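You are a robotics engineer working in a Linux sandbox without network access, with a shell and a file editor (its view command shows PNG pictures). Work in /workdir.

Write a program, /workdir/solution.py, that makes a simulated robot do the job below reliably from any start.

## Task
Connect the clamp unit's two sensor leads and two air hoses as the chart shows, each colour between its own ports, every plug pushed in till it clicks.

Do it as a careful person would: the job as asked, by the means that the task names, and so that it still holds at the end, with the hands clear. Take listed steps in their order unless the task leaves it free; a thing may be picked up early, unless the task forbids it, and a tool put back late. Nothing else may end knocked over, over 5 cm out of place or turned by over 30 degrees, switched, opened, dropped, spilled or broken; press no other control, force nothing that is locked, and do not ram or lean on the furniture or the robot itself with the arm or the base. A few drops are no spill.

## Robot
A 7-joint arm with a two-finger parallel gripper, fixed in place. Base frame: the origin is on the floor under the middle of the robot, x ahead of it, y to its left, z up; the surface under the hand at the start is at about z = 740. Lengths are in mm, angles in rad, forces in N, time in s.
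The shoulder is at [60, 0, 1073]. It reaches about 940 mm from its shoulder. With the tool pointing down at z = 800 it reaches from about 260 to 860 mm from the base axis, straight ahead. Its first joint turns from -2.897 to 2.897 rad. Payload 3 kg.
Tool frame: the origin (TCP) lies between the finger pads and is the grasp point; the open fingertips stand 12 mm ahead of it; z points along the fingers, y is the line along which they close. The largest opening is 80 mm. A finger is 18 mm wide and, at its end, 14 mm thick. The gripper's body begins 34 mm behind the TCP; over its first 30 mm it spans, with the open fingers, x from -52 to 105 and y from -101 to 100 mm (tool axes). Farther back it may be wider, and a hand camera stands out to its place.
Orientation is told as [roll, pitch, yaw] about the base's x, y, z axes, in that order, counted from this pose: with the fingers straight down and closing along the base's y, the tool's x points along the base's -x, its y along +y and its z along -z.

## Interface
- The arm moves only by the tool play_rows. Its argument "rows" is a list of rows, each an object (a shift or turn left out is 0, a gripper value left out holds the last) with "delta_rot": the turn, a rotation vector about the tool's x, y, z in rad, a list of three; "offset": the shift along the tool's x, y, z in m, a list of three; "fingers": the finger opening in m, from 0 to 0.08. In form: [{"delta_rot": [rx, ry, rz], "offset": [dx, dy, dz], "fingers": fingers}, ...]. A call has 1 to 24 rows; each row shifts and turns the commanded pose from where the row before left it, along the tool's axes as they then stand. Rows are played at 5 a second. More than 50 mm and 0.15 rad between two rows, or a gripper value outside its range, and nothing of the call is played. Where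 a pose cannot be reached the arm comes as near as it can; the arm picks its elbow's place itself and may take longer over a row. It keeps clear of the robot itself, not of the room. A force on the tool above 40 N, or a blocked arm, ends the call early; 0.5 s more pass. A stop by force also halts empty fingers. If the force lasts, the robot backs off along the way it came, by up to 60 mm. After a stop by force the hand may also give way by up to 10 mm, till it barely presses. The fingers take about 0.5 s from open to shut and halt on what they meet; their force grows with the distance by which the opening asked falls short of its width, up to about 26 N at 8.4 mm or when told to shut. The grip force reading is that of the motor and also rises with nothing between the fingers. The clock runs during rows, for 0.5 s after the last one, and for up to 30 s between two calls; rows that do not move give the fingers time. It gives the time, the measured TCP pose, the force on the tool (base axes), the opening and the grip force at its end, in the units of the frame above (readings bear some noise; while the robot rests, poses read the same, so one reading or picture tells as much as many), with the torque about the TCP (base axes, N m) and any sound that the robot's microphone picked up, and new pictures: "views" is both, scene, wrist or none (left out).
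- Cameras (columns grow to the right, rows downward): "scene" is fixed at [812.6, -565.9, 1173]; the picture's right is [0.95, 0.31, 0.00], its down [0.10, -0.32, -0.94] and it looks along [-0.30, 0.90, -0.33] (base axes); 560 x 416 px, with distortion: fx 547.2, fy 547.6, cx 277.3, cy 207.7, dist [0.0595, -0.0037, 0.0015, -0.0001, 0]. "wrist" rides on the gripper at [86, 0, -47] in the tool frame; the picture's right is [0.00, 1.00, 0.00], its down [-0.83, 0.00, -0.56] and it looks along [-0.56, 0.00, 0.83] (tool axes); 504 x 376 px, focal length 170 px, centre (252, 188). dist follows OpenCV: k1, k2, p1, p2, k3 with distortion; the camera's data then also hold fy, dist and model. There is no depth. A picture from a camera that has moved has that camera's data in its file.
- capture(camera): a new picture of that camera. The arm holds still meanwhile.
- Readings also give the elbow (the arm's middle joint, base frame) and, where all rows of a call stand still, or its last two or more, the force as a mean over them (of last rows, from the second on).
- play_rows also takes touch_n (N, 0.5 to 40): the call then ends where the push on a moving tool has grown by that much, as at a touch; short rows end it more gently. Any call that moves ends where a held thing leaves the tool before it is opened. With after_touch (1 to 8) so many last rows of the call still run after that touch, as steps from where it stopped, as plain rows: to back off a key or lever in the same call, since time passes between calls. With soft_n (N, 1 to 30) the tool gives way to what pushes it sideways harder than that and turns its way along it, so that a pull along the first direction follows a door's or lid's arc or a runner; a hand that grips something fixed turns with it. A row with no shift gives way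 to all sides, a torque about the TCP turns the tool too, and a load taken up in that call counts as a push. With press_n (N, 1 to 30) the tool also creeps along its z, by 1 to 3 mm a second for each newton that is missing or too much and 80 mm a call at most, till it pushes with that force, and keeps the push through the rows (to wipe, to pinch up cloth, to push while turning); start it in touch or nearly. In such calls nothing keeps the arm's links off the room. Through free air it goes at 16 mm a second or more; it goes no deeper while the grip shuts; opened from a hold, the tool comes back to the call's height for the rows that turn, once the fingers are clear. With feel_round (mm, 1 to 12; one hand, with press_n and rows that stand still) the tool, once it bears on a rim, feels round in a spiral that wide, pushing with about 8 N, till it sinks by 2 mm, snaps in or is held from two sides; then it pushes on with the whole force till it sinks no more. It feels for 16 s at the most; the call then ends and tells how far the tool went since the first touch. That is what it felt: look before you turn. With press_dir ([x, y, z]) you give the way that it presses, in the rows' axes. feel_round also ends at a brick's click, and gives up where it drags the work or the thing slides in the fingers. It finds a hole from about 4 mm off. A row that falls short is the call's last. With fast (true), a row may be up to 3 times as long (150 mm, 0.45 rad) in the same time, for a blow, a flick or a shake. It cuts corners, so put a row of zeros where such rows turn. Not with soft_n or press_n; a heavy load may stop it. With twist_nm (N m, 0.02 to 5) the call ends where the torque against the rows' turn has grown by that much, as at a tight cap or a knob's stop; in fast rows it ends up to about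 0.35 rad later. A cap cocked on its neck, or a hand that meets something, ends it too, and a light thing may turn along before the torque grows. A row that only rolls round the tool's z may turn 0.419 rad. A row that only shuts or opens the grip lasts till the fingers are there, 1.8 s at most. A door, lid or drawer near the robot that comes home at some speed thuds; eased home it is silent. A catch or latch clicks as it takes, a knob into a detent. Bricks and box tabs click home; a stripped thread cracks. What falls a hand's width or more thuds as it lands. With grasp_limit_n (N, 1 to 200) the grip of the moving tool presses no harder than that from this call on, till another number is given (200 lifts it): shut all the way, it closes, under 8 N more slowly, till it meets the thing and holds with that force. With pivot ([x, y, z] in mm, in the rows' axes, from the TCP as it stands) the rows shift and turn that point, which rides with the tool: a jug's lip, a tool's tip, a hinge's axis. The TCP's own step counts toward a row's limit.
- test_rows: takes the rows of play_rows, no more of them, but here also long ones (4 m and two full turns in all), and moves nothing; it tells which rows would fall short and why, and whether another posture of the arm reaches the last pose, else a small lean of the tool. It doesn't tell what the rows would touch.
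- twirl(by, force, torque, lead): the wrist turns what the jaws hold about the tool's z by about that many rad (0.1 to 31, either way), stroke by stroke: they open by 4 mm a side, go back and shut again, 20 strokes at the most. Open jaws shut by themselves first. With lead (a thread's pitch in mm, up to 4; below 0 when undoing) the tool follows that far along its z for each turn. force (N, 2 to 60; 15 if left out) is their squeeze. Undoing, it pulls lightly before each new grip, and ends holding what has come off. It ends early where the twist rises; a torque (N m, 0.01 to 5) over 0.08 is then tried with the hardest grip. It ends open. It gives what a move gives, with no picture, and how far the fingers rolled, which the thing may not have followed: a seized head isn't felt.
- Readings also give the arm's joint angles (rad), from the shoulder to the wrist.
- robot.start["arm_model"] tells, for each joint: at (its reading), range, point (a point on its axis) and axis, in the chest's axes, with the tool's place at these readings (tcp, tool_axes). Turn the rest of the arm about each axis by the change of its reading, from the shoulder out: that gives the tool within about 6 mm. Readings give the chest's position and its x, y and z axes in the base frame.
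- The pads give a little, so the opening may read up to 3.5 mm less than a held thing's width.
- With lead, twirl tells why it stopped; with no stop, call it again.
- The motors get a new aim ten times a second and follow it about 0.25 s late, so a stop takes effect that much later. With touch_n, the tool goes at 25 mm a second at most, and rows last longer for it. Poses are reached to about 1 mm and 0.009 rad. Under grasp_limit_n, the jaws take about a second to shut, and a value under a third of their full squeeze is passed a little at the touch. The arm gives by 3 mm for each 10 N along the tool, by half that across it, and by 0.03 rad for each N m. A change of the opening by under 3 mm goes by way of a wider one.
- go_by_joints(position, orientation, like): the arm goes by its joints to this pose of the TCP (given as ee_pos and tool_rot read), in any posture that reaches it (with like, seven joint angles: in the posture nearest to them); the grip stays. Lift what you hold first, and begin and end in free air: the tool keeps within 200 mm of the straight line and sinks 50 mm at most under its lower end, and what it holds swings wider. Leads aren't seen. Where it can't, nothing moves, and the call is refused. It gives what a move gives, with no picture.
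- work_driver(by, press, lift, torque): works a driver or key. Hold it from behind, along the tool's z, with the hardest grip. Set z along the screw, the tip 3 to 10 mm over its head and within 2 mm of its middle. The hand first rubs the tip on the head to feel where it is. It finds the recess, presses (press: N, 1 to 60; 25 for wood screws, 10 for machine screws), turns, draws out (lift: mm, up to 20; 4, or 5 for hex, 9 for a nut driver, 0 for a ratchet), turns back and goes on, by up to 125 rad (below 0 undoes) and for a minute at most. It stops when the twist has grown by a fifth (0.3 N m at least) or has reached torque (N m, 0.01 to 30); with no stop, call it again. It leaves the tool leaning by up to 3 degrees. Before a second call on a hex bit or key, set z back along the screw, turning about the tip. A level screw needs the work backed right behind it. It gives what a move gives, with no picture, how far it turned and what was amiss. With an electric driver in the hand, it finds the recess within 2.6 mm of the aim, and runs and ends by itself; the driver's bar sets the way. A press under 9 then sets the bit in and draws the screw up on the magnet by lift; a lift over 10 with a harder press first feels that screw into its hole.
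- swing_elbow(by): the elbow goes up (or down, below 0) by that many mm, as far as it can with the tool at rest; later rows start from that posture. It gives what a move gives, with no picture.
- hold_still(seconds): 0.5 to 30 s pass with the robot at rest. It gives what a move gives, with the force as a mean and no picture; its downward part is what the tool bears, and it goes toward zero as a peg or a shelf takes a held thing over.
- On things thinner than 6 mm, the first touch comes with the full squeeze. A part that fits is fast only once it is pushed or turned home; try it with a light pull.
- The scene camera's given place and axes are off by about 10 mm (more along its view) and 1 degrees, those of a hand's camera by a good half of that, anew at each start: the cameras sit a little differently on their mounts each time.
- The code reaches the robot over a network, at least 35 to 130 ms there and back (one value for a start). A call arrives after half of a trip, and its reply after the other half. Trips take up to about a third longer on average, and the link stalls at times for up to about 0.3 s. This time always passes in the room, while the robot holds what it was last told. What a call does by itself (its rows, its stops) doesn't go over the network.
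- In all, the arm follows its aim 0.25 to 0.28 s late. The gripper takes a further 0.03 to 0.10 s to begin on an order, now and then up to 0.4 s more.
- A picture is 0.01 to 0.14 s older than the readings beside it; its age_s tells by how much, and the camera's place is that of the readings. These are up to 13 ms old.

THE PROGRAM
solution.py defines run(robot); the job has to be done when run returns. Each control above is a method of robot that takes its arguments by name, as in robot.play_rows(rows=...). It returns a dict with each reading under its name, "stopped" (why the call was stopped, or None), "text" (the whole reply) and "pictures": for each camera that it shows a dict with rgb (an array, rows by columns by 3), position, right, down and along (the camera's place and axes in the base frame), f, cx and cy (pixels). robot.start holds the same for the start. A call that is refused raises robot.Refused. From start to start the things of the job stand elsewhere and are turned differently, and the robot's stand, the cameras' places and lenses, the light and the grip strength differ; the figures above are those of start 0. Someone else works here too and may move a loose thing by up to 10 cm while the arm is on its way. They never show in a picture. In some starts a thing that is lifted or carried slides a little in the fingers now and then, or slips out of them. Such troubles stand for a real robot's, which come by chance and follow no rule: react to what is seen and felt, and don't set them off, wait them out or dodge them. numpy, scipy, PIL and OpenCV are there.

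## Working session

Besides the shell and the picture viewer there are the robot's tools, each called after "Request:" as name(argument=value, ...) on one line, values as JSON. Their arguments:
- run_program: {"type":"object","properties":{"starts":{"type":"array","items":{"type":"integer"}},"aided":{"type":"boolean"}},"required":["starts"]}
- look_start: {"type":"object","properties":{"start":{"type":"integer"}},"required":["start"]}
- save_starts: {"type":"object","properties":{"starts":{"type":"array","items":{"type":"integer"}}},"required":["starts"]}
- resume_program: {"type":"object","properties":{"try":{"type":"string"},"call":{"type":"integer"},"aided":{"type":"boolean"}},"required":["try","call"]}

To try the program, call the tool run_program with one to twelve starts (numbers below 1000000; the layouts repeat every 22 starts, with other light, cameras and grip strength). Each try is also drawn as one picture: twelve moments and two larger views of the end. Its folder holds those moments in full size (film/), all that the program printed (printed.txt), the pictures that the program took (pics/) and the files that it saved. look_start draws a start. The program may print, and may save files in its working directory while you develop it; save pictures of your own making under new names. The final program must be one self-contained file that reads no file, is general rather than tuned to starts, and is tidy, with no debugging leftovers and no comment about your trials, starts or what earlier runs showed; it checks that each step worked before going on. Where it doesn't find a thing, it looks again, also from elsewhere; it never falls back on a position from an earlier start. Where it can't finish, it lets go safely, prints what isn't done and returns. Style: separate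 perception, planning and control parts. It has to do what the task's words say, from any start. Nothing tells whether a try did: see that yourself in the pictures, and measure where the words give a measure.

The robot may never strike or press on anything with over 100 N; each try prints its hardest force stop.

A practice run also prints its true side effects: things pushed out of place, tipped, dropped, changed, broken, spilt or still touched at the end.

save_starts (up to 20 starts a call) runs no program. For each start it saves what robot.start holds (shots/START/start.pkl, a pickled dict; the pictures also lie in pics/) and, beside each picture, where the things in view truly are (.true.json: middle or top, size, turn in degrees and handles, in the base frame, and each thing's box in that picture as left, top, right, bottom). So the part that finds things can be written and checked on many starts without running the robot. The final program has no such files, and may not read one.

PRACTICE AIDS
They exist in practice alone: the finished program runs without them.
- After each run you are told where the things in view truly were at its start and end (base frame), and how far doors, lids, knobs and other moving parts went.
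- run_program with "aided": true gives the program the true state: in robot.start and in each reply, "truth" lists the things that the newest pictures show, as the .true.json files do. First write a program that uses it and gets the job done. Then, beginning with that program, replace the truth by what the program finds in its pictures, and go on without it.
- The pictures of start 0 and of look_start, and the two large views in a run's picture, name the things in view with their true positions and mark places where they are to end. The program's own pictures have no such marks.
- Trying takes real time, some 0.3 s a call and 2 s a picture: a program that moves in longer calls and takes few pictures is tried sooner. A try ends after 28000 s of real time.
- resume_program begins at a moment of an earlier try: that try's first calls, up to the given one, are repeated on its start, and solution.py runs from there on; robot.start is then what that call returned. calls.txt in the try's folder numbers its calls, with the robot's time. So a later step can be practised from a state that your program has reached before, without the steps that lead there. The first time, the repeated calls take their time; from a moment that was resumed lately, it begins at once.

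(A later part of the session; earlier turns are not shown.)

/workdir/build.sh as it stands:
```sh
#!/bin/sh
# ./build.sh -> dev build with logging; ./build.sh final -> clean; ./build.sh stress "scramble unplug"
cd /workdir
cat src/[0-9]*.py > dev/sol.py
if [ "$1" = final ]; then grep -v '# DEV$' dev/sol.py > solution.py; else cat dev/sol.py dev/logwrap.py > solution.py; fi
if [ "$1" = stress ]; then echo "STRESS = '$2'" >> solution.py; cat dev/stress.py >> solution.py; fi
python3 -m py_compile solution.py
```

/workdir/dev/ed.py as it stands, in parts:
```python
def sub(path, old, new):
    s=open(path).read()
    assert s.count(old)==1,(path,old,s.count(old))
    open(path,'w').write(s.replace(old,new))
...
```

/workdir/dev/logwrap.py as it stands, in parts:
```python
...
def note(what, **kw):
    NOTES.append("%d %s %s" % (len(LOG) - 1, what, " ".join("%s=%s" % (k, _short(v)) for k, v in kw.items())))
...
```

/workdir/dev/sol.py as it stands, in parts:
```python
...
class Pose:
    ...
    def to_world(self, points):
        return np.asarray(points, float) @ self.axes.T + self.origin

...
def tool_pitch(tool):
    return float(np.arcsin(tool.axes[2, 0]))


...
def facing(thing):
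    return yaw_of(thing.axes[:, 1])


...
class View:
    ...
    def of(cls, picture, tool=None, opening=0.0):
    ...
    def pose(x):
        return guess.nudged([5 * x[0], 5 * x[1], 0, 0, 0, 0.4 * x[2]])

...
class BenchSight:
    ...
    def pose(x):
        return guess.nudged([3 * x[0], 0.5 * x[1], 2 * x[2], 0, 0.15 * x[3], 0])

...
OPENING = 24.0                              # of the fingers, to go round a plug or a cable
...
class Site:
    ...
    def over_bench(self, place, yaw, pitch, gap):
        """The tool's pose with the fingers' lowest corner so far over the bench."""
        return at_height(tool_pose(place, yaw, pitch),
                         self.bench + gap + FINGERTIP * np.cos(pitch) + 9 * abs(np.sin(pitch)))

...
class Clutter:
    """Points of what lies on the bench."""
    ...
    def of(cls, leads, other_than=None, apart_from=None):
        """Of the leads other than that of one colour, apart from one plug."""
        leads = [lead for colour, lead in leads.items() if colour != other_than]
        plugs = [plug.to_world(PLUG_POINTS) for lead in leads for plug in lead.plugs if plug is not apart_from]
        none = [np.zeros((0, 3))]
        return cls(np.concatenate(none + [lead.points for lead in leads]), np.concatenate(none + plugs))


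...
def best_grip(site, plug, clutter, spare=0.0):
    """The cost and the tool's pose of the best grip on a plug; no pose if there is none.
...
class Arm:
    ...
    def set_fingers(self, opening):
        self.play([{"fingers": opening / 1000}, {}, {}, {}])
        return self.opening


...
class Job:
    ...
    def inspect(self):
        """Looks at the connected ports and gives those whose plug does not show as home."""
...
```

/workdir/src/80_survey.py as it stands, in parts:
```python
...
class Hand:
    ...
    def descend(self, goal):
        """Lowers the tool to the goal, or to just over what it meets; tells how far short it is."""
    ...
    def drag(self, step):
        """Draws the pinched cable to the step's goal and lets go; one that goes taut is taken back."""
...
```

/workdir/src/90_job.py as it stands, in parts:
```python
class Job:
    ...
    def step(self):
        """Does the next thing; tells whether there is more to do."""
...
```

```bash
cd /workdir; cat src/70_arm.py src/80_survey.py
```

```text
# ======================================================================================
# Control
# ======================================================================================

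class Arm:
    """Moves the tool between poses in the base frame and keeps the newest readings.

    Each move starts from the measured pose, so a short move also takes out what the arm is off by.
    """
    ROW_LIMIT = 24

    def __init__(self, robot):
        self.robot = robot
        self.reply = robot.start
        self.given_mount = self.pose.inverse().carry(View.of(robot.start["pictures"]["wrist"]).camera)
        self.mount = self.given_mount
        self.sounds = []                # all that was heard so far

    @property
    def pose(self):
        roll, pitch, yaw = self.reply["tool_rot"]
        return tool_pose(self.reply["ee_pos"], yaw, pitch, roll)

    @property
    def opening(self):
        return float(self.reply["grip_width"])

    @property
    def force(self):
        return np.asarray(self.reply["wrist_force"], float)

    def heard(self, since, *words):
        return any(word in sound for sound in self.sounds[since:] for word in words)

    def wrist_view(self):
        return View.of(self.reply["pictures"]["wrist"], self.pose, self.opening).mounted(self.mount)

    @staticmethod
    def rows_between(start, goal, step):
        spin = Rotation.from_matrix(start.axes.T @ goal.axes).as_rotvec()
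        shift = goal.origin - start.origin
        count = int(np.ceil(max(np.linalg.norm(shift) / step, np.linalg.norm(spin) / 0.14, 1)))
        rows = []
        for i in range(count):
            axes = start.axes @ Rotation.from_rotvec(spin * i / count).as_matrix()
            rows.append({"offset": (shift @ axes / count / 1000).tolist(), "delta_rot": (spin / count).tolist()})
        return rows

    def play(self, rows, views="none", **options):
        """Plays the rows; tells whether they ran to their end."""
        for first in range(0, len(rows), self.ROW_LIMIT):
            last = first + self.ROW_LIMIT >= len(rows)
            self.reply = self.robot.play_rows(rows=rows[first:first + self.ROW_LIMIT],
                                              views=views if last else "none", **options)
            self.sounds.append(str(self.reply.get("heard")))
            if self.reply["stopped"]:
                return False
        return True

    def try_move(self, *poses, step=40.0, fingers=None, rest=0, **options):
        rows = []
        for start, goal in zip((self.pose,) + poses, poses):
            rows += self.rows_between(start, goal, step)
        rows += [{} for _ in range(rest)]
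        if fingers is not None:
            rows[0]["fingers"] = fingers / 1000
        return self.play(rows, **options)

    def move(self, *poses, **options):
        if not self.try_move(*poses, **options):
            raise Trouble("the arm " + str(self.reply["stopped"]).split(";")[0])

    def look(self, *poses, **options):
        self.move(*poses, rest=2, views="wrist", **options)
        return self.wrist_view()

    def set_fingers(self, opening):
        self.play([{"fingers": opening / 1000}, {}, {}, {}])
        return self.opening


# Poses of the tool in the unit's axes: a place, then yaw, pitch and roll in degrees.
FRONT_POSE = ((172, -90, 100), 0, -20, 0)
CALIBRATION_POSES = (((70, -75, 45), -40, -10, 0), ((100, -70, 70), 0, -10, 25), ((110, -75, 30), 0, -10, 0),
                     ((172, -30, 95), 0, 15, 0), ((240, -75, 30), 0, -10, 0), ((245, -70, 70), 0, -10, -25),
                     ((275, -75, 45), 40, -10, 0))
CHART_POSES = (((172, -20, 170), 0, -45, 0), ((100, -50, 190), 0, -40, 0), ((250, -50, 190), 0, -40, 0),
               ((172, 0, 220), 0, -35, 0))
LOOKOUTS = ((-130, -90, 170), (480, -90, 170), (172, -110, 170))
MORE_LOOKOUTS = ((-40, -170, 140), (380, -170, 140), (-220, -30, 200), (560, -70, 200), (172, -200, 140))
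TRACING_PLACES = ((-90, 30, 140), (0, -60, 130), (90, 30, 140), (0, 130, 210))      # from a lead's middle
MIDDLE_PLACE = (172, -90, 170)
TRAVEL_HEIGHT, CARRY_HEIGHT = 45.0, 32.0        # of the TCP over the ports
NARROW = 20.0                                   # the fingers' opening between plugs in their ports


def before_unit(unit, place, yaw, pitch, roll):
    return tool_pose(unit.to_world(place), facing(unit) + np.radians(yaw), *np.radians([pitch, roll]))


def survey_unit(arm, scene, first_view):
    """Finds the clamp unit and, on its ports, calibrates the hand's camera."""
    score, unit = find_unit([scene, first_view])
    middle = unit.to_world([UNIT_MIDDLE, 0, 0]) if score > 0.15 else arm.pose.origin
    for turn in (0.0, 0.3, -0.3, 0.7, -0.7, 1.1, -1.1):
        bearing = yaw_of(middle - SHOULDER) + turn
        high = tool_pose(SHOULDER + 440 * heading(bearing), bearing, -0.1)
        view = arm.look(at_height(arm.pose, high.origin[2]), high)
        fits = (find_unit(views) for views in ([scene, view], [view]))
        unit = next((pose for score, pose in fits if score > 0.35), None)
        if unit is None:
            continue
        front = before_unit(unit, *FRONT_POSE)
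        arm.move(at_height(front, high.origin[2] - 40))
        close = [arm.look(front, touch_n=6)]
        score, unit = lock_on_ports(close[0], unit)
        if score > 0.4:
            close += [arm.look(before_unit(unit, *pose)) for pose in CALIBRATION_POSES]
            mount, unit, misfit, count = calibrate(close, unit, arm.given_mount)
            note("calibration", lock=score, misfit=misfit, count=count, unit=unit.origin)  # DEV
            if misfit < 0.6 and count >= 5:
                arm.mount = mount
                return unit
    raise Trouble("the clamp unit was not found")


def survey_chart(arm, unit):
    """Finds the chart and reads it."""
    for pose in CHART_POSES:
        view = arm.look(before_unit(unit, *pose))
        score, chart = find_chart([view], unit)
        wiring = read_chart(view, chart)
        note("chart", score=score, read=bool(wiring))  # DEV
        if score > 0.25 and wiring:
            arm.move(before_unit(unit, MIDDLE_PLACE, 0, 0, 0), fingers=OPENING)
            return chart, wiring
    raise Trouble("the chart could not be read")


def survey(arm):
    """The site, as it is found in one of three attempts."""
    views = View.of(arm.reply["pictures"]["scene"]), arm.wrist_view()
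    for _ in range(3):
        try:
            unit = survey_unit(arm, *views)
            return Site(unit, *survey_chart(arm, unit))
        except Trouble as trouble:
            print("Setback:", trouble)
    raise Trouble("the equipment could not be made out")


class Hand:
    """Looks at the bench and handles plugs and cables, checking each thing that it does."""

    def __init__(self, arm, site):
        self.arm, self.site = arm, site
        self.held = None                # the pose of a held plug in the tool's axes
        self.put_down_at = None         # the tool's pose for laying that plug down, if need be

    def way_to(self, goal):
        height = self.site.unit.origin[2] + (TRAVEL_HEIGHT if self.held is None else CARRY_HEIGHT)
        return self.site.route(self.arm.pose, goal, height, self.held)

    def sight(self, *poses, **options):
        return BenchSight(self.arm.look(*poses, **options), self.site.unit, self.site.solids())

    def leads_in(self, sight):
        return sight.leads({colour: self.site.seats(colour) for colour in self.site.wiring})

    def find_leads(self, colours, thorough):
        """Looks from one place after another till one of these leads is found; gives all leads as seen."""
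        site, sightings = self.site, {colour: [] for colour in self.site.wiring}
        wanted = [colour for colour in colours if site.anchors(colour)] or colours
        ports = [PORTS[port] for colour in colours for port in site.wiring[colour]]
        side = min(ports) if np.mean(ports) < UNIT_MIDDLE else max(ports)
        places = sorted(LOOKOUTS, key=lambda place: abs(place[0] - side)) + list(MORE_LOOKOUTS)
        lookouts = [pose for pose in map(site.before, places) if reachable(pose) and site.clearance([pose]) > MARGIN]

        def look_from(pose):
            for colour, lead in self.leads_in(self.sight(*self.way_to(pose))).items():
                sightings[colour].append(lead)
            return {colour: merged(seen) for colour, seen in sightings.items()}

        leads = look_from(lookouts[0])
        for count, lookout in enumerate(lookouts[1:]):
            far = [plug.origin for colour in wanted if leads[colour].distance == sightings[colour][-1].distance > 345
                   for plug in leads[colour].plugs]
            nearer = site.lookout_over(np.mean(far, axis=0)) if far else None
            if nearer is not None:
                leads = look_from(nearer)
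            found = max(len(leads[colour].plugs) / len(site.free_ports(colour)) for colour in wanted)
            if count >= thorough and (found == 1 or (found > 0 and count >= 2)):
                break
            leads = look_from(lookout)
        return leads

    def trace(self, leads, colour):
        """Looks at one lead from all sides; gives the leads with their cables at their true heights."""
        site, middle = self.site, leads[colour].points.mean(0)
        poses = [site.lookout_over(middle + site.unit.axes @ [aside, beyond, 0], height)
                 for aside, beyond, height in TRACING_PLACES]
        sights = [self.sight(*self.way_to(pose)) for pose in filter(None, poses)]
        return {colour: replace(lead, points=cable_in_space(sights, colour)) for colour, lead in leads.items()}

    def hover(self, tool):
        """Goes to a little over a grip and looks at it."""
        self.arm.move(*self.way_to(tool.moved(UP * HOVER)))
        return self.sight(tool.moved(UP * HOVER), touch_n=6)

    def descend(self, goal):
        """Lowers the tool to the goal, or to just over what it meets; tells how far short it is."""
        arm = self.arm
        arm.move(at_height(goal, arm.pose.origin[2] - 4), touch_n=6)
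        for height, step in ((13.0, 4), (4.0, 2.5), (0.0, 1.5)):
            if not arm.try_move(goal.moved(UP * height), step=step, rest=2, touch_n=4) or arm.force[2] > 2.5:
                arm.move(arm.pose.moved(UP * 1.0))
                break
        return arm.pose.origin[2] - goal.origin[2]

    def rise(self):
        self.arm.move(self.arm.pose.moved(UP * HOVER), step=15)

    def pinch(self, step):
        """Pinches the step's cable; one that lies on the bench is first found again from close by."""
        arm = self.arm
        sight = self.hover(step.tool)
        tool = step.tool if is_raised(self.site, step.tool) else sight.cable_under(step.colour, step.tool)
        if tool is None:
            raise Trouble("the cable is not where it was")
        note("cable", shift=step.tool.to_local(tool.origin)[1], turn=wrap(tool_yaw(tool) - tool_yaw(step.tool)))  # DEV
        turn = wrap(tool_yaw(tool) - tool_yaw(step.tool))
        poses = [tool_pose(tool.origin, tool_yaw(tool) - np.clip(turn, -skew, skew), tool_pitch(tool))
                 for skew in SKEWS + (0.65,)]
        tool = next((pose for pose in poses if reachable(pose, -4) and self.site.clearance([pose]) > MARGIN - 2), None)
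        if tool is None:
            raise Trouble("the cable cannot be pinched where it lies")
        short = self.descend(tool)
        width = arm.set_fingers(0)
        note("pinch", short=short, width=width, pitch=tool_pitch(tool), at=place_of(self.site, tool), to=place_of(self.site, step.goal))  # DEV
        if not 0.4 < width < 9.5:
            raise Trouble("the cable was missed")

    def drag(self, step):
        """Draws the pinched cable to the step's goal and lets go; one that goes taut is taken back."""
        arm = self.arm
        way = arch(arm.pose, step.goal, step.rise)
        drawn = arm.try_move(*way, touch_n=6)
        if drawn:
            arm.try_move(step.goal.moved(UP * 4), step=3, touch_n=3)
        else:
            reached = np.argmin([np.linalg.norm(pose.origin - arm.pose.origin) for pose in way])
            arm.try_move(*way[:max(reached, 1)][::-1], way[0].moved(UP * (4 - DRAG_LIFT)), touch_n=6)
        if step.rise:                   # wide open, so that no bight stays on a pad
            arm.set_fingers(OPENING + 20)
        else:
            arm.set_fingers(OPENING)
        self.rise()
        arm.set_fingers(OPENING)
        if not drawn:
            raise Trouble("the cable is caught")

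    def take(self, step):
        """Finds the step's plug again from close by and grips it."""
        plug, tool = step.plug, step.tool
        for _ in range(3):
            above = tool
            leads = self.leads_in(self.hover(above))
            near = [seen for seen in leads[step.colour].plugs if np.linalg.norm(seen.origin - plug.origin) < 25]
            if not near:
                raise Trouble("the plug is not where it was")
            plug = min(near, key=lambda seen: np.linalg.norm(seen.origin - plug.origin))
            cost, tool = best_grip(self.site, plug, Clutter.of(leads, apart_from=plug))
            note("close", off=step.plug.to_local(plug.origin), turn=wrap(yaw_of(plug.axes[:, 0]) - yaw_of(step.plug.axes[:, 0])), cost=cost, pitch=tool and tool_pitch(tool))  # DEV
            if tool is None:
                raise Trouble("the plug cannot be taken where it lies")
            if np.linalg.norm(tool.origin - above.origin) < 9 and tool.axes[:, 0] @ above.axes[:, 0] > 0.9:
                break
        self.come_down_on(tool)
        self.grip(plug)

    def come_down_on(self, tool):
        if self.descend(tool) > 5.5:
            raise Trouble("the fingers came down on something")

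    def grip(self, plug):
        width = self.arm.set_fingers(0)
        note("grip", width=width)  # DEV
        if not 11.5 < width < 15.5:
            raise Trouble("the plug is not alone between the fingers")
        self.put_down_at = tool = self.arm.pose
        self.held = tool.inverse().carry(lying(plug.origin, tool_yaw(tool)))
        self.held.origin[1] = 0.0

    def check_hold(self, colour, port):
        """Looks at the held plug before its port and takes account of how far it has slid or tipped."""
        sight = self.sight(self.tool_for(port, NOSE_LENGTH[is_air_port(port)] + 18), touch_n=7)
        tool = self.arm.pose
        plug, quality = held_plug(sight, colour, tool.carry(self.held))
        note("hold", quality=quality, moved=tool.carry(self.held).to_local(plug.origin), tip=np.degrees(np.arcsin(plug.axes[2, 0])), width=self.arm.opening)  # DEV
        keep("hold", (colour, self.held))  # DEV
        if self.arm.opening < 11 or quality < 0.6:
            raise Trouble("the plug is not seen in the fingers")
        self.held = tool.inverse().carry(plug)
        x, _, z = self.held.origin
        self.held.origin[1] = 0.0
        seat = self.tool_for(port, 0)
        if not (-13 < x < 4 and 1.5 < z < 14.5 and reachable(seat, -4) and self.site.clearance([seat]) > -3):
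            raise Trouble("the plug sits badly in the fingers")

    def tool_for(self, port, out):
        """The tool's pose that has the held plug so far out of its seat in a port."""
        return self.site.seated(port, out).carry(self.held.inverse())

    def carry(self, step):
        """Brings the held plug, and its lead after it, before its port."""
        site, start = self.site, self.arm.pose
        goal = self.tool_for(step.port, NOSE_LENGTH[is_air_port(step.port)] + 18)
        above = at_height(goal, site.unit.origin[2] + CARRY_HEIGHT)
        if step.hoist is not None:
            way = site.hoisting_route(start, above, step.hoist, self.held)
        elif site.anchors(step.colour):
            way = self.way_to(goal)
        else:
            way = site.towing_route(start, above, self.held)
        self.arm.move(*way, touch_n=7)

    def insert(self, colour, port):
        """Pushes the held plug into its port till it clicks, and lets go."""
        arm, nose = self.arm, NOSE_LENGTH[is_air_port(port)]
        for higher in (0.0, 0.0, -3.5, 3.5):
            self.check_hold(colour, port)
            arm.try_move(self.tool_for(port, nose + 4).moved(UP * higher), step=5, rest=1, touch_n=6)
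            if self.push_home(self.tool_for(port, -8).moved(UP * higher)):
                return self.release(colour, port)
            self.back_out()
        raise Trouble("the plug did not click into " + port)

    def back_out(self):
        self.arm.try_move(self.arm.pose.moved(-24 * self.site.unit.axes[:, 1]), step=3, touch_n=20)

    def push_home(self, goal, clicked=False):
        """Pushes, feeling round if need be; tells whether the plug clicked in and bears a light pull."""
        arm, inward, since = self.arm, self.site.unit.axes[:, 1], len(self.arm.sounds)
        arm.try_move(goal, step=2, touch_n=15)
        note("push", clicked=arm.heard(since, "snap"), miss=self.site.unit.axes.T @ (arm.pose.origin - goal.origin) + [0, 8, 0])  # DEV
        if not (clicked or arm.heard(since, "snap", "click")) and arm.opening > 11:
            arm.play([{}] * 4, press_n=17, feel_round=6, press_dir=(inward @ arm.pose.axes).tolist())
            note("feel", clicked=arm.heard(since, "snap"), miss=self.site.unit.axes.T @ (arm.pose.origin - goal.origin) + [0, 8, 0])  # DEV
        if not (clicked or arm.heard(since, "snap", "click")):
            return False
        home = arm.pose
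        arm.try_move(home.moved(-10 * inward), step=0.5, touch_n=4)
        note("pull", stopped=bool(arm.reply["stopped"]), moved=(home.origin - arm.pose.origin) @ inward)  # DEV
        return (home.origin - arm.pose.origin) @ inward < 2.5 and not arm.heard(since, "pop")

    def release(self, colour, port):
        self.site.connected[port], self.held = colour, None
        self.arm.set_fingers(NARROW)
        self.rise()
        self.arm.set_fingers(OPENING)

    def push_again(self, port):
        """Feels for the plug in a port and pushes it home; an empty port counts as free again."""
        seat = self.site.seated(port)
        tool = tool_pose(seat.to_world([-GRIP_BEHIND - 1, 0, 6]), facing(self.site.unit))
        self.arm.move(*self.way_to(tool), fingers=NARROW)
        self.come_down_on(tool)
        colour = self.site.connected.pop(port)
        self.grip(seat)
        self.put_down_at = None
        if not self.push_home(self.tool_for(port, -8), clicked=True):
            self.back_out()
            raise Trouble("the plug does not hold in " + port)
        self.release(colour, port)

    def let_go(self):
        """Lays a held plug down, at the place for it or else before the unit, and takes the hand up."""
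        arm, site = self.arm, self.site
        if self.held is not None and arm.opening > 11:
            x, y, _ = site.unit.to_local(arm.pose.origin)
            ahead = site.over_bench(site.unit.to_world([x, min(y, -110), 0]), facing(site.unit), tool_pitch(arm.pose), 2)
            for spot in filter(None, (self.put_down_at, ahead)):
                try:
                    arm.move(*self.way_to(spot), touch_n=7)
                    break
                except Trouble:
                    continue
            arm.try_move(at_height(arm.pose, spot.origin[2] + 0.5), step=4, touch_n=3)
        self.held = None
        arm.set_fingers(max(NARROW, min(arm.opening + 4, 28)))
        arm.try_move(arm.pose.moved(UP * HOVER), step=15)
        arm.set_fingers(OPENING)
```

```bash
cd /workdir; cat src/90_job.py; cat dev/stress.py; cat runs/019_start14/notes.txt | tail -60; ls runs/019_start14
```

```text
class Job:
    """Takes one step after another, looking anew before each, till all ports hold their plugs."""
    MOST_STEPS, MOST_SETBACKS = 100, 24

    def __init__(self, arm, site):
        self.arm, self.site, self.hand = arm, site, Hand(arm, site)
        self.setbacks = dict.fromkeys(site.wiring, 0)       # steps with a lead since its last plug went in
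        self.failures = dict.fromkeys(site.wiring, 0)       # its steps that failed in a row
        self.tried = []                                     # where the fingers went since a plug last went in
        self.doubtful, self.strained = set(), set()         # ports to make sure of by touch: now, and at the end
        self.felt = set()                                   # those that were made sure of
        self.sounds_heeded = 0

    def plan(self, colours, leads):
        """Chooses the next step with one of these leads. For one that is stuck, that is a tug."""
        site = self.site
        steps = {colour: plan_step(site, leads, colour, self.tried) for colour in colours}
        costs = {colour: np.inf if step is None else step.cost + 70 * (self.failures[colour] % 3)
                 for colour, step in steps.items()}
        for colour, cost in costs.items():
            if cost > DEAR and len(leads[colour].points) and (site.anchors(colour) or min(costs.values()) > DEAR):
                tug = plan_tug(site, self.hand.trace(leads, colour), colour, self.tried)
                note("tug", colour=colour, instead=cost, cost=tug and tug.cost, rise=tug and tug.rise)  # DEV
                if tug is not None and tug.cost < cost:
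                    steps[colour] = tug
        keep("leads", (dict(self.site.connected), list(self.tried), {c: (_plain(l.plugs), l.cables, l.covered, l.points, l.distance) for c, l in leads.items()}))  # DEV
        for colour, step in steps.items(): note("ends", colour=colour, at=" ".join(place_of(self.site, plug) for plug in leads[colour].plugs), covered=leads[colour].covered, step=type(step).__name__, cost=step and step.cost, landing=getattr(step, 'hoist', None) and self.site.unit.to_local(step.hoist.landing)[:2], port=getattr(step, "port", ""))  # DEV
        if not any(steps.values()):
            for colour in colours:
                self.setbacks[colour] += 4
            raise Trouble("no way was found to a plug of the %s lead" % " or ".join(colours))
        return choose_step(site, leads, filter(None, steps.values()))

    def advance(self, colours):
        """Connects one plug of these leads, or brings it to a better place."""
        hand = self.hand
        leads = hand.find_leads(colours, thorough=min(self.setbacks[colour] for colour in colours) // 3)
        step = self.plan(colours, leads)
        note("chosen", colour=step.colour)  # DEV
        self.setbacks[step.colour] += 1
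        self.failures[step.colour] += 1
        self.tried.append(step.tool.origin)
        if isinstance(step, Drag):
            hand.pinch(step)
            hand.drag(step)
        else:
            self.connect(step, leads)
        self.failures[step.colour] = 0

    def connect(self, step, leads):
        hand = self.hand
        hand.take(step)
        hand.carry(step)
        try:
            hand.insert(step.colour, step.port)
        except Trouble:
            hand.put_down_at = resting_pose(self.site, leads, step, self.tried)
            raise
        self.setbacks[step.colour] = 0
        self.tried.clear()

    def inspect(self):
        """Looks at the connected ports and gives those whose plug does not show as home."""
        site, amiss = self.site, set()
        for air in (False, True):
            ports = [port for port in site.connected if is_air_port(port) == air]
            if not ports:
                continue
            lookout = site.before((np.mean([PORTS[port] for port in ports]), -10, 95))
            sight = self.hand.sight(*self.hand.way_to(lookout))
            for port in ports:
                out, quality = sight.seat_fit(site.connected[port], site.seated(port))
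                note("seat", port=port, out=out, quality=quality)  # DEV
                if quality < 0.5 or out > 0.9:
                    amiss.add(port)
        return amiss

    def step(self):
        """Does the next thing; tells whether there is more to do."""
        colours = next_colours(self.site, self.setbacks)
        if self.arm.heard(self.sounds_heeded, "pop"):       # a plug has left its catch
            self.sounds_heeded, self.felt = len(self.arm.sounds), set()
            self.doubtful = self.inspect() or set(self.site.connected)
        elif self.doubtful:
            port = self.doubtful.pop()
            self.hand.push_again(port)
            self.felt.add(port)
        elif colours:
            if min(self.setbacks[colour] for colour in colours) >= self.MOST_SETBACKS:
                return False
            self.advance(colours)
        else:
            self.doubtful = ((self.inspect() | self.strained) & set(self.site.connected)) - self.felt
            return bool(self.doubtful)
        return True

    def run(self):
        for _ in range(self.MOST_STEPS):
            try:
                if not self.step():
                    break
            except (Trouble, self.arm.robot.Refused) as trouble:
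                print("Setback:", trouble)
                note("trouble", text=str(trouble))  # DEV
                if "force" in str(self.arm.reply["stopped"]):       # a lead may have pulled at its plugs
                    self.strained, self.felt = set(self.site.connected), set()
                self.hand.let_go()
        self.arm.move(*self.hand.way_to(self.site.before(MIDDLE_PLACE)))


def run(robot):
    arm, site = Arm(robot), None
    try:
        site = survey(arm)
        keep("site", (arm.mount, site.unit, site.chart))  # DEV
        Job(arm, site).run()
    except (Trouble, robot.Refused) as trouble:
        print("Stopped:", trouble)
    if site is None:
        print("Not done: no lead is connected.")
        return
    missing = ["%s to %s" % (colour, port) for colour in site.wiring for port in site.free_ports(colour)]
    print("Not done: " + ", ".join(missing) if missing else "All eight plugs have clicked into their ports.")


# ---- stress hooks (dev only)
_job_run = Job.run
def _scramble(job, rng, count):
    site, hand = job.site, job.hand
    for colour in list(site.wiring) * count:
        try:
            leads = hand.find_leads([colour], 0)
            pinches = [p for p in pinches_anywhere(site, leads, colour, []) if p[0] < 25]
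            pinch = pinches[rng.integers(len(pinches))] if pinches else None
            if pinch is None: continue
            tool = pinch[1]
            air = is_air_port(site.wiring[colour][0])
            for _ in range(300):
                place = site.unit.to_world([rng.uniform(300, 560) if air else rng.uniform(-220, 60), rng.uniform(-130, 60), 0])
                goal = at_height(tool_pose(place, tool_yaw(tool) + rng.uniform(-1, 1), tool_pitch(tool)), tool.origin[2])
                if np.linalg.norm(goal.origin - tool.origin) > 50 and reachable(goal) and site.clearance(glide(tool, goal)) > MARGIN:
                    step = Drag(colour, tool, goal, 0); hand.pinch(step); hand.drag(goal); break
        except Trouble as t:
            note("scramble trouble", text=str(t)); hand.let_go()
    note("scrambled")
def _unplug(job, port, out):
    hand, arm, site = job.hand, job.arm, job.site
    seat = site.seated(port)
    tool = tool_pose(seat.to_world([-GRIP_BEHIND - 1, 0, 6]), facing(site.unit))
    arm.move(*hand.way_to(tool), fingers=NARROW); hand.come_down_on(tool); arm.set_fingers(0)
    arm.try_move(arm.pose.moved(-out * site.unit.axes[:, 1]), step=2)
    note("unplug", port=port, out=out, heard=arm.sounds[-1])
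    arm.set_fingers(NARROW); hand.rise(); arm.set_fingers(OPENING)
def _stress_run(job):
    rng = np.random.default_rng(int(abs(job.site.unit.origin[0] * 1000)))
    if "scramble" in STRESS: _scramble(job, rng, 1)
    _job_run(job)
    if "unplug" in STRESS:
        ports = list(job.site.connected); rng.shuffle(ports)
        _unplug(job, ports[0], 22); _unplug(job, ports[1], 6)
        _job_run(job)
Job.run = _stress_run


_carry = Hand.carry
_budget = {"drop": 3, "drape": 2}
def _stress_carry(hand, step):
    site, arm = hand.site, hand.arm
    rng = np.random.default_rng(int(abs(arm.pose.origin[0] * 1000)))
    if "drape" in STRESS and _budget["drape"] and not site.anchors(step.colour) and len(site.connected) in (2, 4, 6) and rng.random() < 0.9:
        x = PORTS[step.port]
        side = -1 if is_air_port(step.port) else 1
        if len(site.connected) > 2:
            _budget["drape"] -= 1
            land = site.unit.to_world([x + side * rng.uniform(220, 350), rng.uniform(-130, -80), -45])
            middle = step.hoist.middle if step.hoist else step.plug.to_world([-100, 0, 0])
            note("stress drape", landing=site.unit.to_local(land))
            step = replace(step, hoist=Hoist(middle, land))
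    if "drop" in STRESS and _budget["drop"] and rng.random() < 0.4:
        _budget["drop"] -= 1
        move = arm.move
        def cut_short(*way, **options):
            arm.move = move
            k = rng.integers(1, len(way) + 1)
            move(*way[:k], **options)
            arm.set_fingers(20); arm.set_fingers(0)
            note("stress drop", at=site.unit.to_local(arm.pose.origin), heard=arm.sounds[-2:])
            raise Trouble("stress: dropped")
        arm.move = cut_short
        try:
            return _carry(hand, step)
        finally:
            arm.move = move
    return _carry(hand, step)
Hand.carry = _stress_carry
69 push clicked=True miss=[-0.1,0.1,0.1]
70 pull stopped=True moved=0.00
75 ends colour=yellow at=(-251,8,28d) (-207,31,26d) covered=0 step=Grasp cost=0.00 landing=None port=hub 3
75 chosen colour=yellow
77 close off=[-0.8,0.3,0.0] turn=0.01 cost=0.00 pitch=0.00
82 grip width=13.60
84 hold quality=0.91 moved=[-1.8,0.5,0.8] tip=0.57 width=13.60
86 push clicked=True miss=[0.2,-0.5,0.5]
87 pull stopped=True moved=0.07
91 ends colour=yellow at=(-113,-96,68d) covered=0 step=Grasp cost=0.00 landing=None port=sensor 1
91 chosen colour=yellow
93 close off=[-0.7,0.4,0.0] turn=-0.00 cost=0.00 pitch=0.00
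98 grip width=13.50
100 hold quality=0.92 moved=[-1.4,0.5,0.5] tip=-0.81 width=13.50
102 push clicked=True miss=[-0.1,-0.7,0.1]
103 pull stopped=True moved=0.07
108 ends colour=red at=(590,-49,-13d) (541,-39,-11d) covered=0 step=Grasp cost=56.08 landing=[520.0,-110.0] port=valve B
108 ends colour=blue at=(410,-49,18d) (363,-64,20d) covered=0 step=Grasp cost=0.00 landing=None port=valve A
108 chosen colour=blue
110 close off=[-0.7,0.6,0.0] turn=-0.02 cost=0.00 pitch=0.00
115 grip width=13.40
117 hold quality=0.87 moved=[-0.2,0.4,0.4] tip=0.36 width=13.40
119 push clicked=True miss=[-0.0,-0.2,0.1]
120 pull stopped=True moved=0.00
124 ends colour=red at=(590,-49,-14d) (541,-39,-11d) covered=0 step=Grasp cost=43.31 landing=[490.0,-135.0] port=valve B
124 ends colour=blue at=(400,-50,-42d) covered=0 step=Drag cost=39.20 landing=None port=
124 chosen colour=blue
126 cable shift=-1.00 turn=0.04
131 pinch short=-0.24 width=2.70 pitch=0.00 at=(356,-101,-37d) to=(392,-154,3d)
137 ends colour=red at=(590,-48,-13d) (541,-39,-11d) covered=0 step=Grasp cost=46.39 landing=[520.0,-110.0] port=valve B
137 ends colour=blue at=(415,-115,-57d) covered=0 step=Grasp cost=0.00 landing=None port=cylinder 2
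137 chosen colour=blue
139 close off=[-0.8,0.2,0.0] turn=-0.01 cost=0.00 pitch=0.00
144 grip width=13.50
146 hold quality=0.93 moved=[0.8,0.5,0.3] tip=0.71 width=13.50
148 push clicked=True miss=[-0.0,0.6,-0.1]
149 pull stopped=True moved=0.00
154 ends colour=red at=(589,-49,-12d) (540,-39,-10d) covered=0 step=Grasp cost=0.00 landing=None port=valve B
154 chosen colour=red
156 close off=[0.2,0.4,0.0] turn=-0.01 cost=0.00 pitch=0.00
161 grip width=13.50
163 hold quality=0.91 moved=[-0.8,0.4,0.3] tip=-0.23 width=13.50
165 push clicked=True miss=[0.1,-0.5,0.0]
166 pull stopped=True moved=0.07
171 ends colour=red at=(487,-117,-72d) covered=0 step=Grasp cost=0.00 landing=None port=cylinder 1
171 chosen colour=red
173 close off=[-0.3,0.3,0.0] turn=-0.02 cost=0.00 pitch=0.00
178 grip width=13.50
180 hold quality=0.92 moved=[0.1,0.4,0.2] tip=0.32 width=13.50
182 push clicked=True miss=[0.3,0.1,0.2]
183 pull stopped=True moved=0.00
187 seat port=sensor 2 out=0.00 quality=0.81
187 seat port=hub 1 out=-1.00 quality=0.93
187 seat port=hub 3 out=-1.00 quality=0.87
187 seat port=sensor 1 out=-1.00 quality=0.89
188 seat port=valve A out=-0.50 quality=0.77
188 seat port=cylinder 2 out=-0.50 quality=0.93
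188 seat port=valve B out=0.50 quality=0.92
188 seat port=cylinder 1 out=0.50 quality=0.90
189 end real=681.75 cpu=91.74 sim=572.40
calls.txt
film
film.png
kept.pkl
log.pkl
notes.txt
pics
printed.txt
solution.py
```

View /workdir/runs/019_start14/film.png

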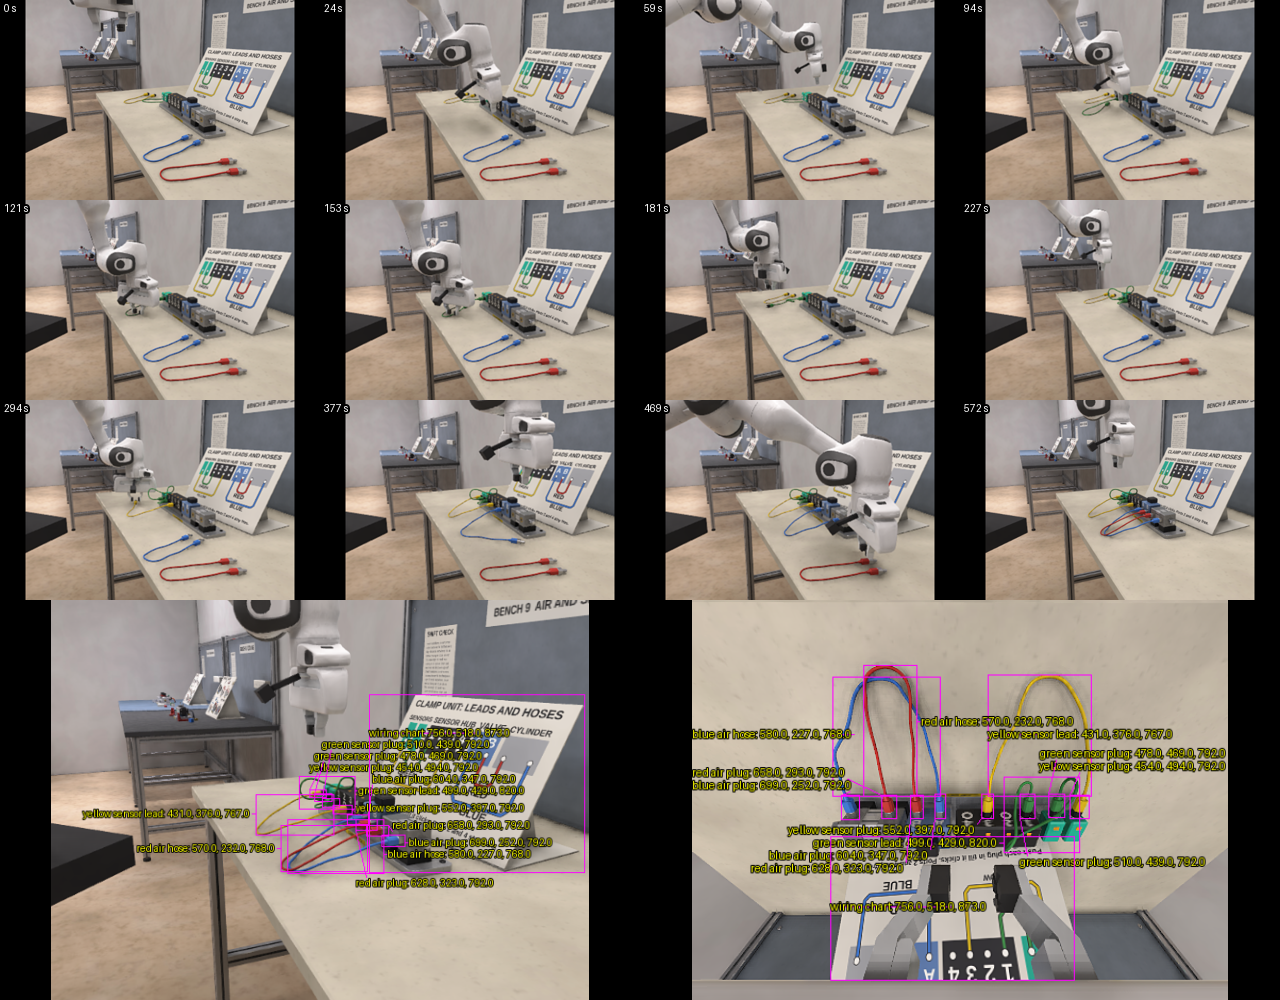

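```bash
cd /workdir; head -70 runs/019_start14/notes.txt; ls runs/019_start14/film runs/019_start14/pics | head -70
```

```text
10 calibration lock=0.76 misfit=0.17 count=8 unit=[464.6,504.2,792.2]
11 chart score=1.00 read=True
14 ends colour=green at=(-108,131,-16d) (-60,114,-21d) covered=0 step=Grasp cost=93.95 landing=None port=sensor 2
14 ends colour=yellow at=(-251,7,29d) (-207,31,28d) covered=0 step=Grasp cost=30.45 landing=[250.0,-135.0] port=sensor 1
14 chosen colour=green
16 close off=[-1.4,0.8,0.0] turn=-0.03 cost=13.95 pitch=-0.12
21 grip width=13.60
23 hold quality=0.92 moved=[-1.3,0.5,0.6] tip=-0.61 width=13.60
25 push clicked=True miss=[-0.2,-0.9,0.6]
26 pull stopped=True moved=0.07
30 ends colour=green at=(-59,-52,53d) covered=0 step=Drag cost=116.53 landing=None port=
30 ends colour=yellow at=(-251,9,27d) (-207,33,28d) covered=0 step=Grasp cost=42.18 landing=[250.0,-135.0] port=sensor 1
30 chosen colour=green
32 cable shift=0.50 turn=-0.00
37 pinch short=0.76 width=3.20 pitch=0.00 at=(56,-135,33d) to=(6,-209,-0d)
43 ends colour=green at=(-26,-70,42d) covered=0 step=Drag cost=59.15 landing=None port=
43 ends colour=yellow at=(-207,32,27d) (-251,8,29d) covered=0 step=Grasp cost=42.95 landing=[250.0,-135.0] port=sensor 1
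43 chosen colour=green
45 cable shift=-0.50 turn=-0.04
50 pinch short=0.16 width=3.00 pitch=0.00 at=(58,-159,39d) to=(-54,-203,-14d)
56 ends colour=green at=(-62,-139,-158d) covered=0 step=Grasp cost=0.00 landing=None port=hub 1
56 ends colour=yellow at=(-251,9,29d) (-207,33,28d) covered=0 step=Grasp cost=45.66 landing=[250.0,-135.0] port=sensor 1
56 chosen colour=green
59 close off=[-0.4,0.2,0.0] turn=-0.01 cost=0.00 pitch=0.00
64 grip width=13.50
67 hold quality=0.92 moved=[-0.6,0.4,-0.0] tip=3.00 width=13.50
69 push clicked=True miss=[-0.1,0.1,0.1]
70 pull stopped=True moved=0.00
75 ends colour=yellow at=(-251,8,28d) (-207,31,26d) covered=0 step=Grasp cost=0.00 landing=None port=hub 3
75 chosen colour=yellow
77 close off=[-0.8,0.3,0.0] turn=0.01 cost=0.00 pitch=0.00
82 grip width=13.60
84 hold quality=0.91 moved=[-1.8,0.5,0.8] tip=0.57 width=13.60
86 push clicked=True miss=[0.2,-0.5,0.5]
87 pull stopped=True moved=0.07
91 ends colour=yellow at=(-113,-96,68d) covered=0 step=Grasp cost=0.00 landing=None port=sensor 1
91 chosen colour=yellow
93 close off=[-0.7,0.4,0.0] turn=-0.00 cost=0.00 pitch=0.00
98 grip width=13.50
100 hold quality=0.92 moved=[-1.4,0.5,0.5] tip=-0.81 width=13.50
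102 push clicked=True miss=[-0.1,-0.7,0.1]
103 pull stopped=True moved=0.07
108 ends colour=red at=(590,-49,-13d) (541,-39,-11d) covered=0 step=Grasp cost=56.08 landing=[520.0,-110.0] port=valve B
108 ends colour=blue at=(410,-49,18d) (363,-64,20d) covered=0 step=Grasp cost=0.00 landing=None port=valve A
108 chosen colour=blue
110 close off=[-0.7,0.6,0.0] turn=-0.02 cost=0.00 pitch=0.00
115 grip width=13.40
117 hold quality=0.87 moved=[-0.2,0.4,0.4] tip=0.36 width=13.40
119 push clicked=True miss=[-0.0,-0.2,0.1]
120 pull stopped=True moved=0.00
124 ends colour=red at=(590,-49,-14d) (541,-39,-11d) covered=0 step=Grasp cost=43.31 landing=[490.0,-135.0] port=valve B
124 ends colour=blue at=(400,-50,-42d) covered=0 step=Drag cost=39.20 landing=None port=
124 chosen colour=blue
126 cable shift=-1.00 turn=0.04
131 pinch short=-0.24 width=2.70 pitch=0.00 at=(356,-101,-37d) to=(392,-154,3d)
137 ends colour=red at=(590,-48,-13d) (541,-39,-11d) covered=0 step=Grasp cost=46.39 landing=[520.0,-110.0] port=valve B
137 ends colour=blue at=(415,-115,-57d) covered=0 step=Grasp cost=0.00 landing=None port=cylinder 2
137 chosen colour=blue
139 close off=[-0.8,0.2,0.0] turn=-0.01 cost=0.00 pitch=0.00
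144 grip width=13.50
146 hold quality=0.93 moved=[0.8,0.5,0.3] tip=0.71 width=13.50
148 push clicked=True miss=[-0.0,0.6,-0.1]
149 pull stopped=True moved=0.00
154 ends colour=red at=(589,-49,-12d) (540,-39,-10d) covered=0 step=Grasp cost=0.00 landing=None port=valve B
154 chosen colour=red
156 close off=[0.2,0.4,0.0] turn=-0.01 cost=0.00 pitch=0.00
161 grip width=13.50
163 hold quality=0.91 moved=[-0.8,0.4,0.3] tip=-0.23 width=13.50
165 push clicked=True miss=[0.1,-0.5,0.0]
166 pull stopped=True moved=0.07
runs/019_start14/film:
00_0s.png
01_24s.png
02_59s.png
03_94s.png
04_121s.png
05_153s.png
06_181s.png
07_227s.png
08_294s.png
09_377s.png
10_469s.png
11_572s.png

runs/019_start14/pics:
000_scene.json
000_scene.png
000_wrist.json
000_wrist.png
001_wrist.json
001_wrist.png
004_wrist.json
004_wrist.png
006_wrist.json
006_wrist.png
007_wrist.json
007_wrist.png
009_wrist.json
009_wrist.png
010_wrist.json
010_wrist.png
011_wrist.json
011_wrist.png
013_wrist.json
013_wrist.png
014_wrist.json
014_wrist.png
015_wrist.json
015_wrist.png
018_wrist.json
018_wrist.png
020_wrist.json
020_wrist.png
024_wrist.json
024_wrist.png
034_wrist.json
034_wrist.png
043_wrist.json
043_wrist.png
047_wrist.json
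047_wrist.png
060_wrist.json
060_wrist.png
064_wrist.json
064_wrist.png
077_wrist.json
077_wrist.png
082_wrist.json
082_wrist.png
092_wrist.json
092_wrist.png
100_wrist.json
100_wrist.png
101_wrist.json
101_wrist.png
104_wrist.json
104_wrist.png
113_wrist.json
113_wrist.png
121_wrist.json
```

```bash
cd /workdir/dev; cat show.py | head -40; sed -n 55,76p ../runs/019_start14/calls.txt | cut -c1-160; python3 show.py p 019_start14 "[30,43,56,59,67,72,187]" 3 1
```

```text
from logs import *
W={'yellow':['sensor 1','hub 3'],'green':['sensor 2','hub 1'],'red':['valve B','cylinder 1'],'blue':['valve A','cylinder 2']}
def load_run(name):
    L=readlog(name); K=pickle.load(open(f'/workdir/runs/{name}/kept.pkl','rb'))
    def un(v):
        if isinstance(v,tuple) and v and isinstance(v[0],str) and v[0]=='pose': return Pose(v[1],v[2])
        if isinstance(v,list): return [un(x) for x in v]
        return v
    K=[(i,w,un(v)) for i,w,v in K]
    mount,unit,chart=[v for i,w,v in K if w=='site'][0]
    return L,K,mount,Site(unit,chart,W)
def calls(name,a,b):
    L,K,mount,site=load_run(name)
    for i in range(a,b+1):
        n,kw,r,st=L[i]
        if 'ee_pos' not in r: print(i,n,r); continue
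        print(i,[s for s in st if s not in('play','try_move','move','look','sight','run','call')][:2],{k:v for k,v in kw.items() if k not in('rows','views','press_dir')},len(kw.get('rows',[])),site.unit.to_local(r['ee_pos']).round(1),'F',(np.array(r['wrist_force'])@site.unit.axes).round(1),r['grip_width'],r.get('heard') or '',(r['stopped'] or '')[:60])
def pics(name,idx,n=3,k=1,crop=None,out='v/a.png'):
    L,K,mount,site=load_run(name); ims=[]
    for v in wviews(L,mount):
        if v.call in idx:
            im=u8(v.rgb)
            if crop: im=im[crop[1]:crop[3],crop[0]:crop[2]]
            ims.append(label(up(im,k),v.call))
    save(out,grid(ims,n))
if __name__=='__main__':
    if sys.argv[1]=='c': calls(sys.argv[2],int(sys.argv[3]),int(sys.argv[4]))
    else: pics(sys.argv[2],eval(sys.argv[3]),*[eval(a) for a in sys.argv[4:]])
55 167.2 s play_rows
56 170.6 s play_rows
57 179.1 s play_rows
58 181.0 s play_rows
59 184.1 s play_rows
60 185.9 s play_rows
61 187.6 s play_rows
62 189.6 s play_rows
63 191.1 s play_rows
64 192.7 s play_rows
65 201.2 s play_rows
66 203.6 s play_rows
67 205.6 s play_rows
68 209.9 s play_rows
69 212.7 s play_rows
70 214.0 s play_rows
71 215.6 s play_rows
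72 216.5 s play_rows
73 218.1 s play_rows
74 221.9 s play_rows
75 226.5 s play_rows
76 230.5 s play_rows
```

View /workdir/v/a.png

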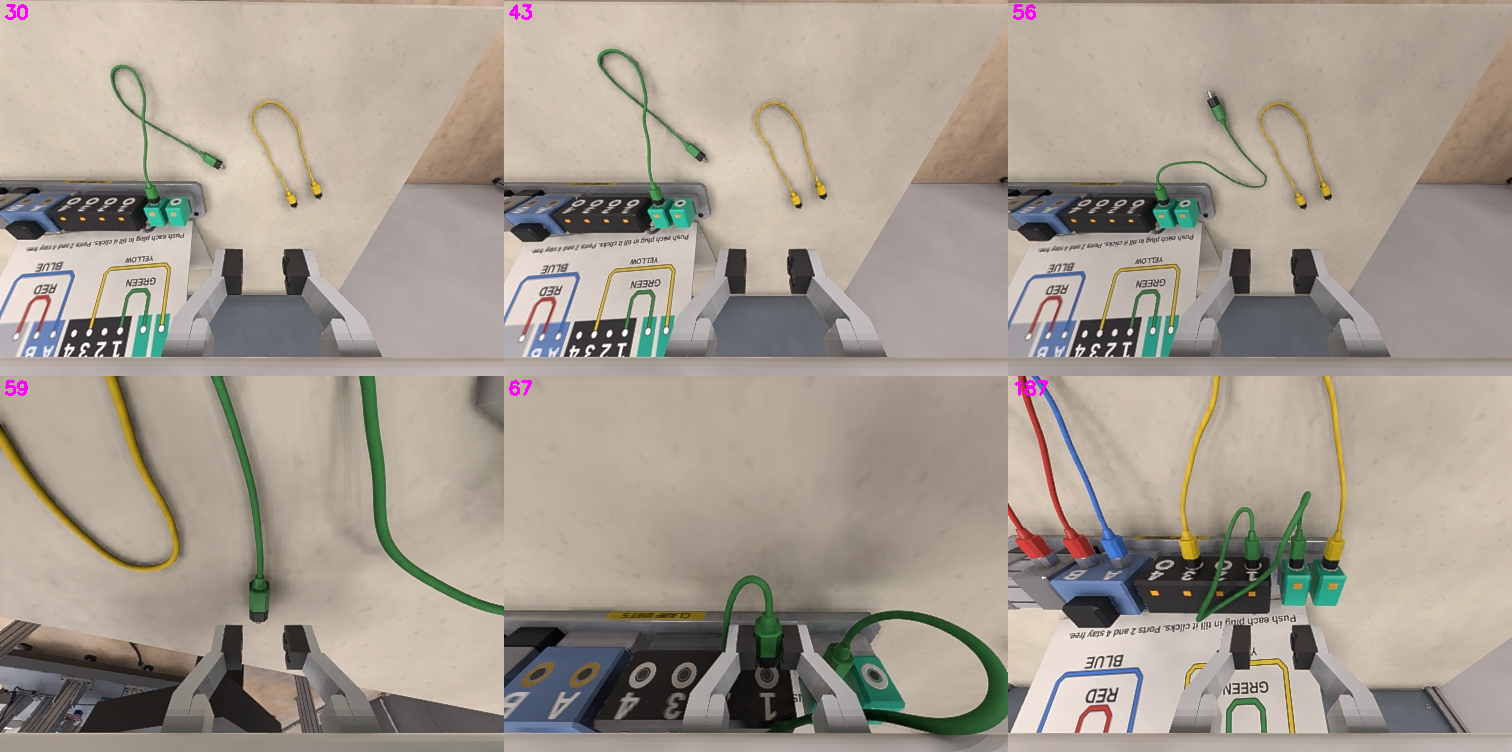

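```bash
cd /workdir; ./build.sh final; wc solution.py; awk 'length>120{print FILENAME": "FNR": "length}' solution.py; python3 - <<'E'
import ast,re
src=open('/workdir/solution.py').read()
t=ast.parse(src)
names=[]
for n in ast.walk(t):
    if isinstance(n,(ast.FunctionDef,ast.ClassDef)): names.append(n.name)
for n in t.body:
    if isinstance(n,ast.Assign):
        for x in ast.walk(n.targets[0]):
            if isinstance(x,ast.Name): names.append(x.id)
    if isinstance(n,(ast.Import,ast.ImportFrom)):
        names+= [a.asname or a.name for a in n.names]
for nm in names:
    c=len(re.findall(r'\b'+nm+r'\b',src))
    if c<2: print('unused',nm)
# unused locals/args
for f in ast.walk(t):
    if isinstance(f,ast.FunctionDef):
        st={x.id for x in ast.walk(f) if isinstance(x,ast.Name) and isinstance(x.ctx,ast.Store)}|{a.arg for a in f.args.args}
        ld={x.id for x in ast.walk(f) if isinstance(x,ast.Name) and isinstance(x.ctx,ast.Load)}
        u=[s for s in st-ld if s not in('_','self','cls')]
        if u: print(f.name,u)
E
python3 -m pyflakes solution.py 2>&1 | head; grep -n "note(\|keep(" solution.py
```

```text
 1822 10475 89117 solution.py
solution.py: 1693: 121
pinch ['short']
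take ['cost']
python3.13: No module named pyflakes
```

```bash
cd /workdir/dev; cat ed.py; python3 - <<'E'
from ed import *
import inspect
print(inspect.signature(sub))
E
```

```text
def sub(path, old, new):
    s=open(path).read()
    assert s.count(old)==1,(path,old,s.count(old))
    open(path,'w').write(s.replace(old,new))
def cut(path, start, end, new):
    s=open(path).read()
    a=s.index(start); b=len(s) if end is None else s.index(end,a)
    open(path,'w').write(s[:a]+new+s[b:])
(path, old, new)
```

```bash
cd /workdir/dev; python3 - <<'E'
from ed import *
S='/workdir/src/80_survey.py'
sub(S,'''        if step.rise:                   # wide open, so that no bight stays on a pad
            arm.set_fingers(OPENING + 20)
        else:
            arm.set_fingers(OPENING)
''','''        arm.set_fingers(OPENING + 20 if step.rise else OPENING)     # wide, so that no bight stays on a pad
''')
sub(S,'''        short = self.descend(tool)
        width = arm.set_fingers(0)
        note("pinch", short=short, width=width,''','''        self.descend(tool)
        width = arm.set_fingers(0)
        note("pinch", short=arm.pose.origin[2] - tool.origin[2], width=width,''')
sub(S,'''            cost, tool = best_grip(self.site, plug, Clutter.of(leads, apart_from=plug))
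''','''            _, tool = best_grip(self.site, plug, Clutter.of(leads, apart_from=plug))
''')
sub(S,"cost=cost, pitch=tool and","cost=_, pitch=tool and")
sub(S,'''            ahead = site.over_bench(site.unit.to_world([x, min(y, -110), 0]), facing(site.unit), tool_pitch(arm.pose), 2)
''','''            place = site.unit.to_world([x, min(y, -110), 0])
            ahead = site.over_bench(place, facing(site.unit), tool_pitch(arm.pose), 2)
''')
sub('/workdir/dev/stress.py',"hand.drag(goal); break","hand.drag(step); break")
J='/workdir/src/90_job.py'
sub(J,"except (Trouble, self.arm.robot.Refused) as trouble:","except (Trouble, ValueError, self.arm.robot.Refused) as trouble:")
E
cd /workdir; cat dev/logwrap.py; ./build.sh stress "scramble unplug"
```

```text
LOG, NOTES, KEPT = [], [], []
def _short(v):
    if isinstance(v, (float, np.floating)): return "%.2f" % v
    if isinstance(v, np.ndarray): return str(np.round(v, 1).tolist()).replace(" ", "")
    return str(v)
def note(what, **kw):
    NOTES.append("%d %s %s" % (len(LOG) - 1, what, " ".join("%s=%s" % (k, _short(v)) for k, v in kw.items())))
def _plain(v):
    if isinstance(v, Pose): return ("pose", v.origin, v.axes)
    if isinstance(v, (tuple, list)): return [_plain(x) for x in v]
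    return v
def keep(what, v):
    KEPT.append((len(LOG) - 1, what, _plain(v)))
def place_of(site, pose):
    x, y, z = site.unit.to_local(pose.origin)
    sign = -1 if pose.axes[2, 2] < -0.5 else 1
    return "(%.0f,%.0f,%.0fd)" % (x, y, np.degrees(wrap(yaw_of(sign * pose.axes[:, 0]) - facing(site.unit))))
_run = run
def run(robot):
    import pickle, traceback, sys, time
    log = LOG
    del LOG[:], NOTES[:], KEPT[:]
    def pack(r):
        r = dict(r)
        if r.get("pictures"):
            r["pictures"] = {k: dict(p, rgb=cv2.imencode(".png", np.asarray(p["rgb"]))[1]) for k, p in r["pictures"].items()}
        return r
    class Proxy:
        start = robot.start
        Refused = robot.Refused
        def __getattr__(self, name):
            def call(**kw):
                f = sys._getframe(1); stack = []
                while f is not None and len(stack) < 7:
                    stack.append(f.f_code.co_name); f = f.f_back
                try:
                    r = getattr(robot, name)(**kw)
                except robot.Refused as e:
                    log.append((name, kw, {"refused": str(e)}, stack)); raise
                log.append((name, kw, pack(r), stack))
                return r
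            return call
    log.append(("start", {}, pack(robot.start), []))
    t0 = time.time()
    try:
        _run(Proxy())
    finally:
        note("end", real=time.time() - t0, cpu=time.process_time(), sim=log[-1][2].get("time"))
        pickle.dump(log, open("log.pkl", "wb"))
        pickle.dump(KEPT, open("kept.pkl", "wb"))
        open("notes.txt", "w").write("\n".join(NOTES) + "\n")
```

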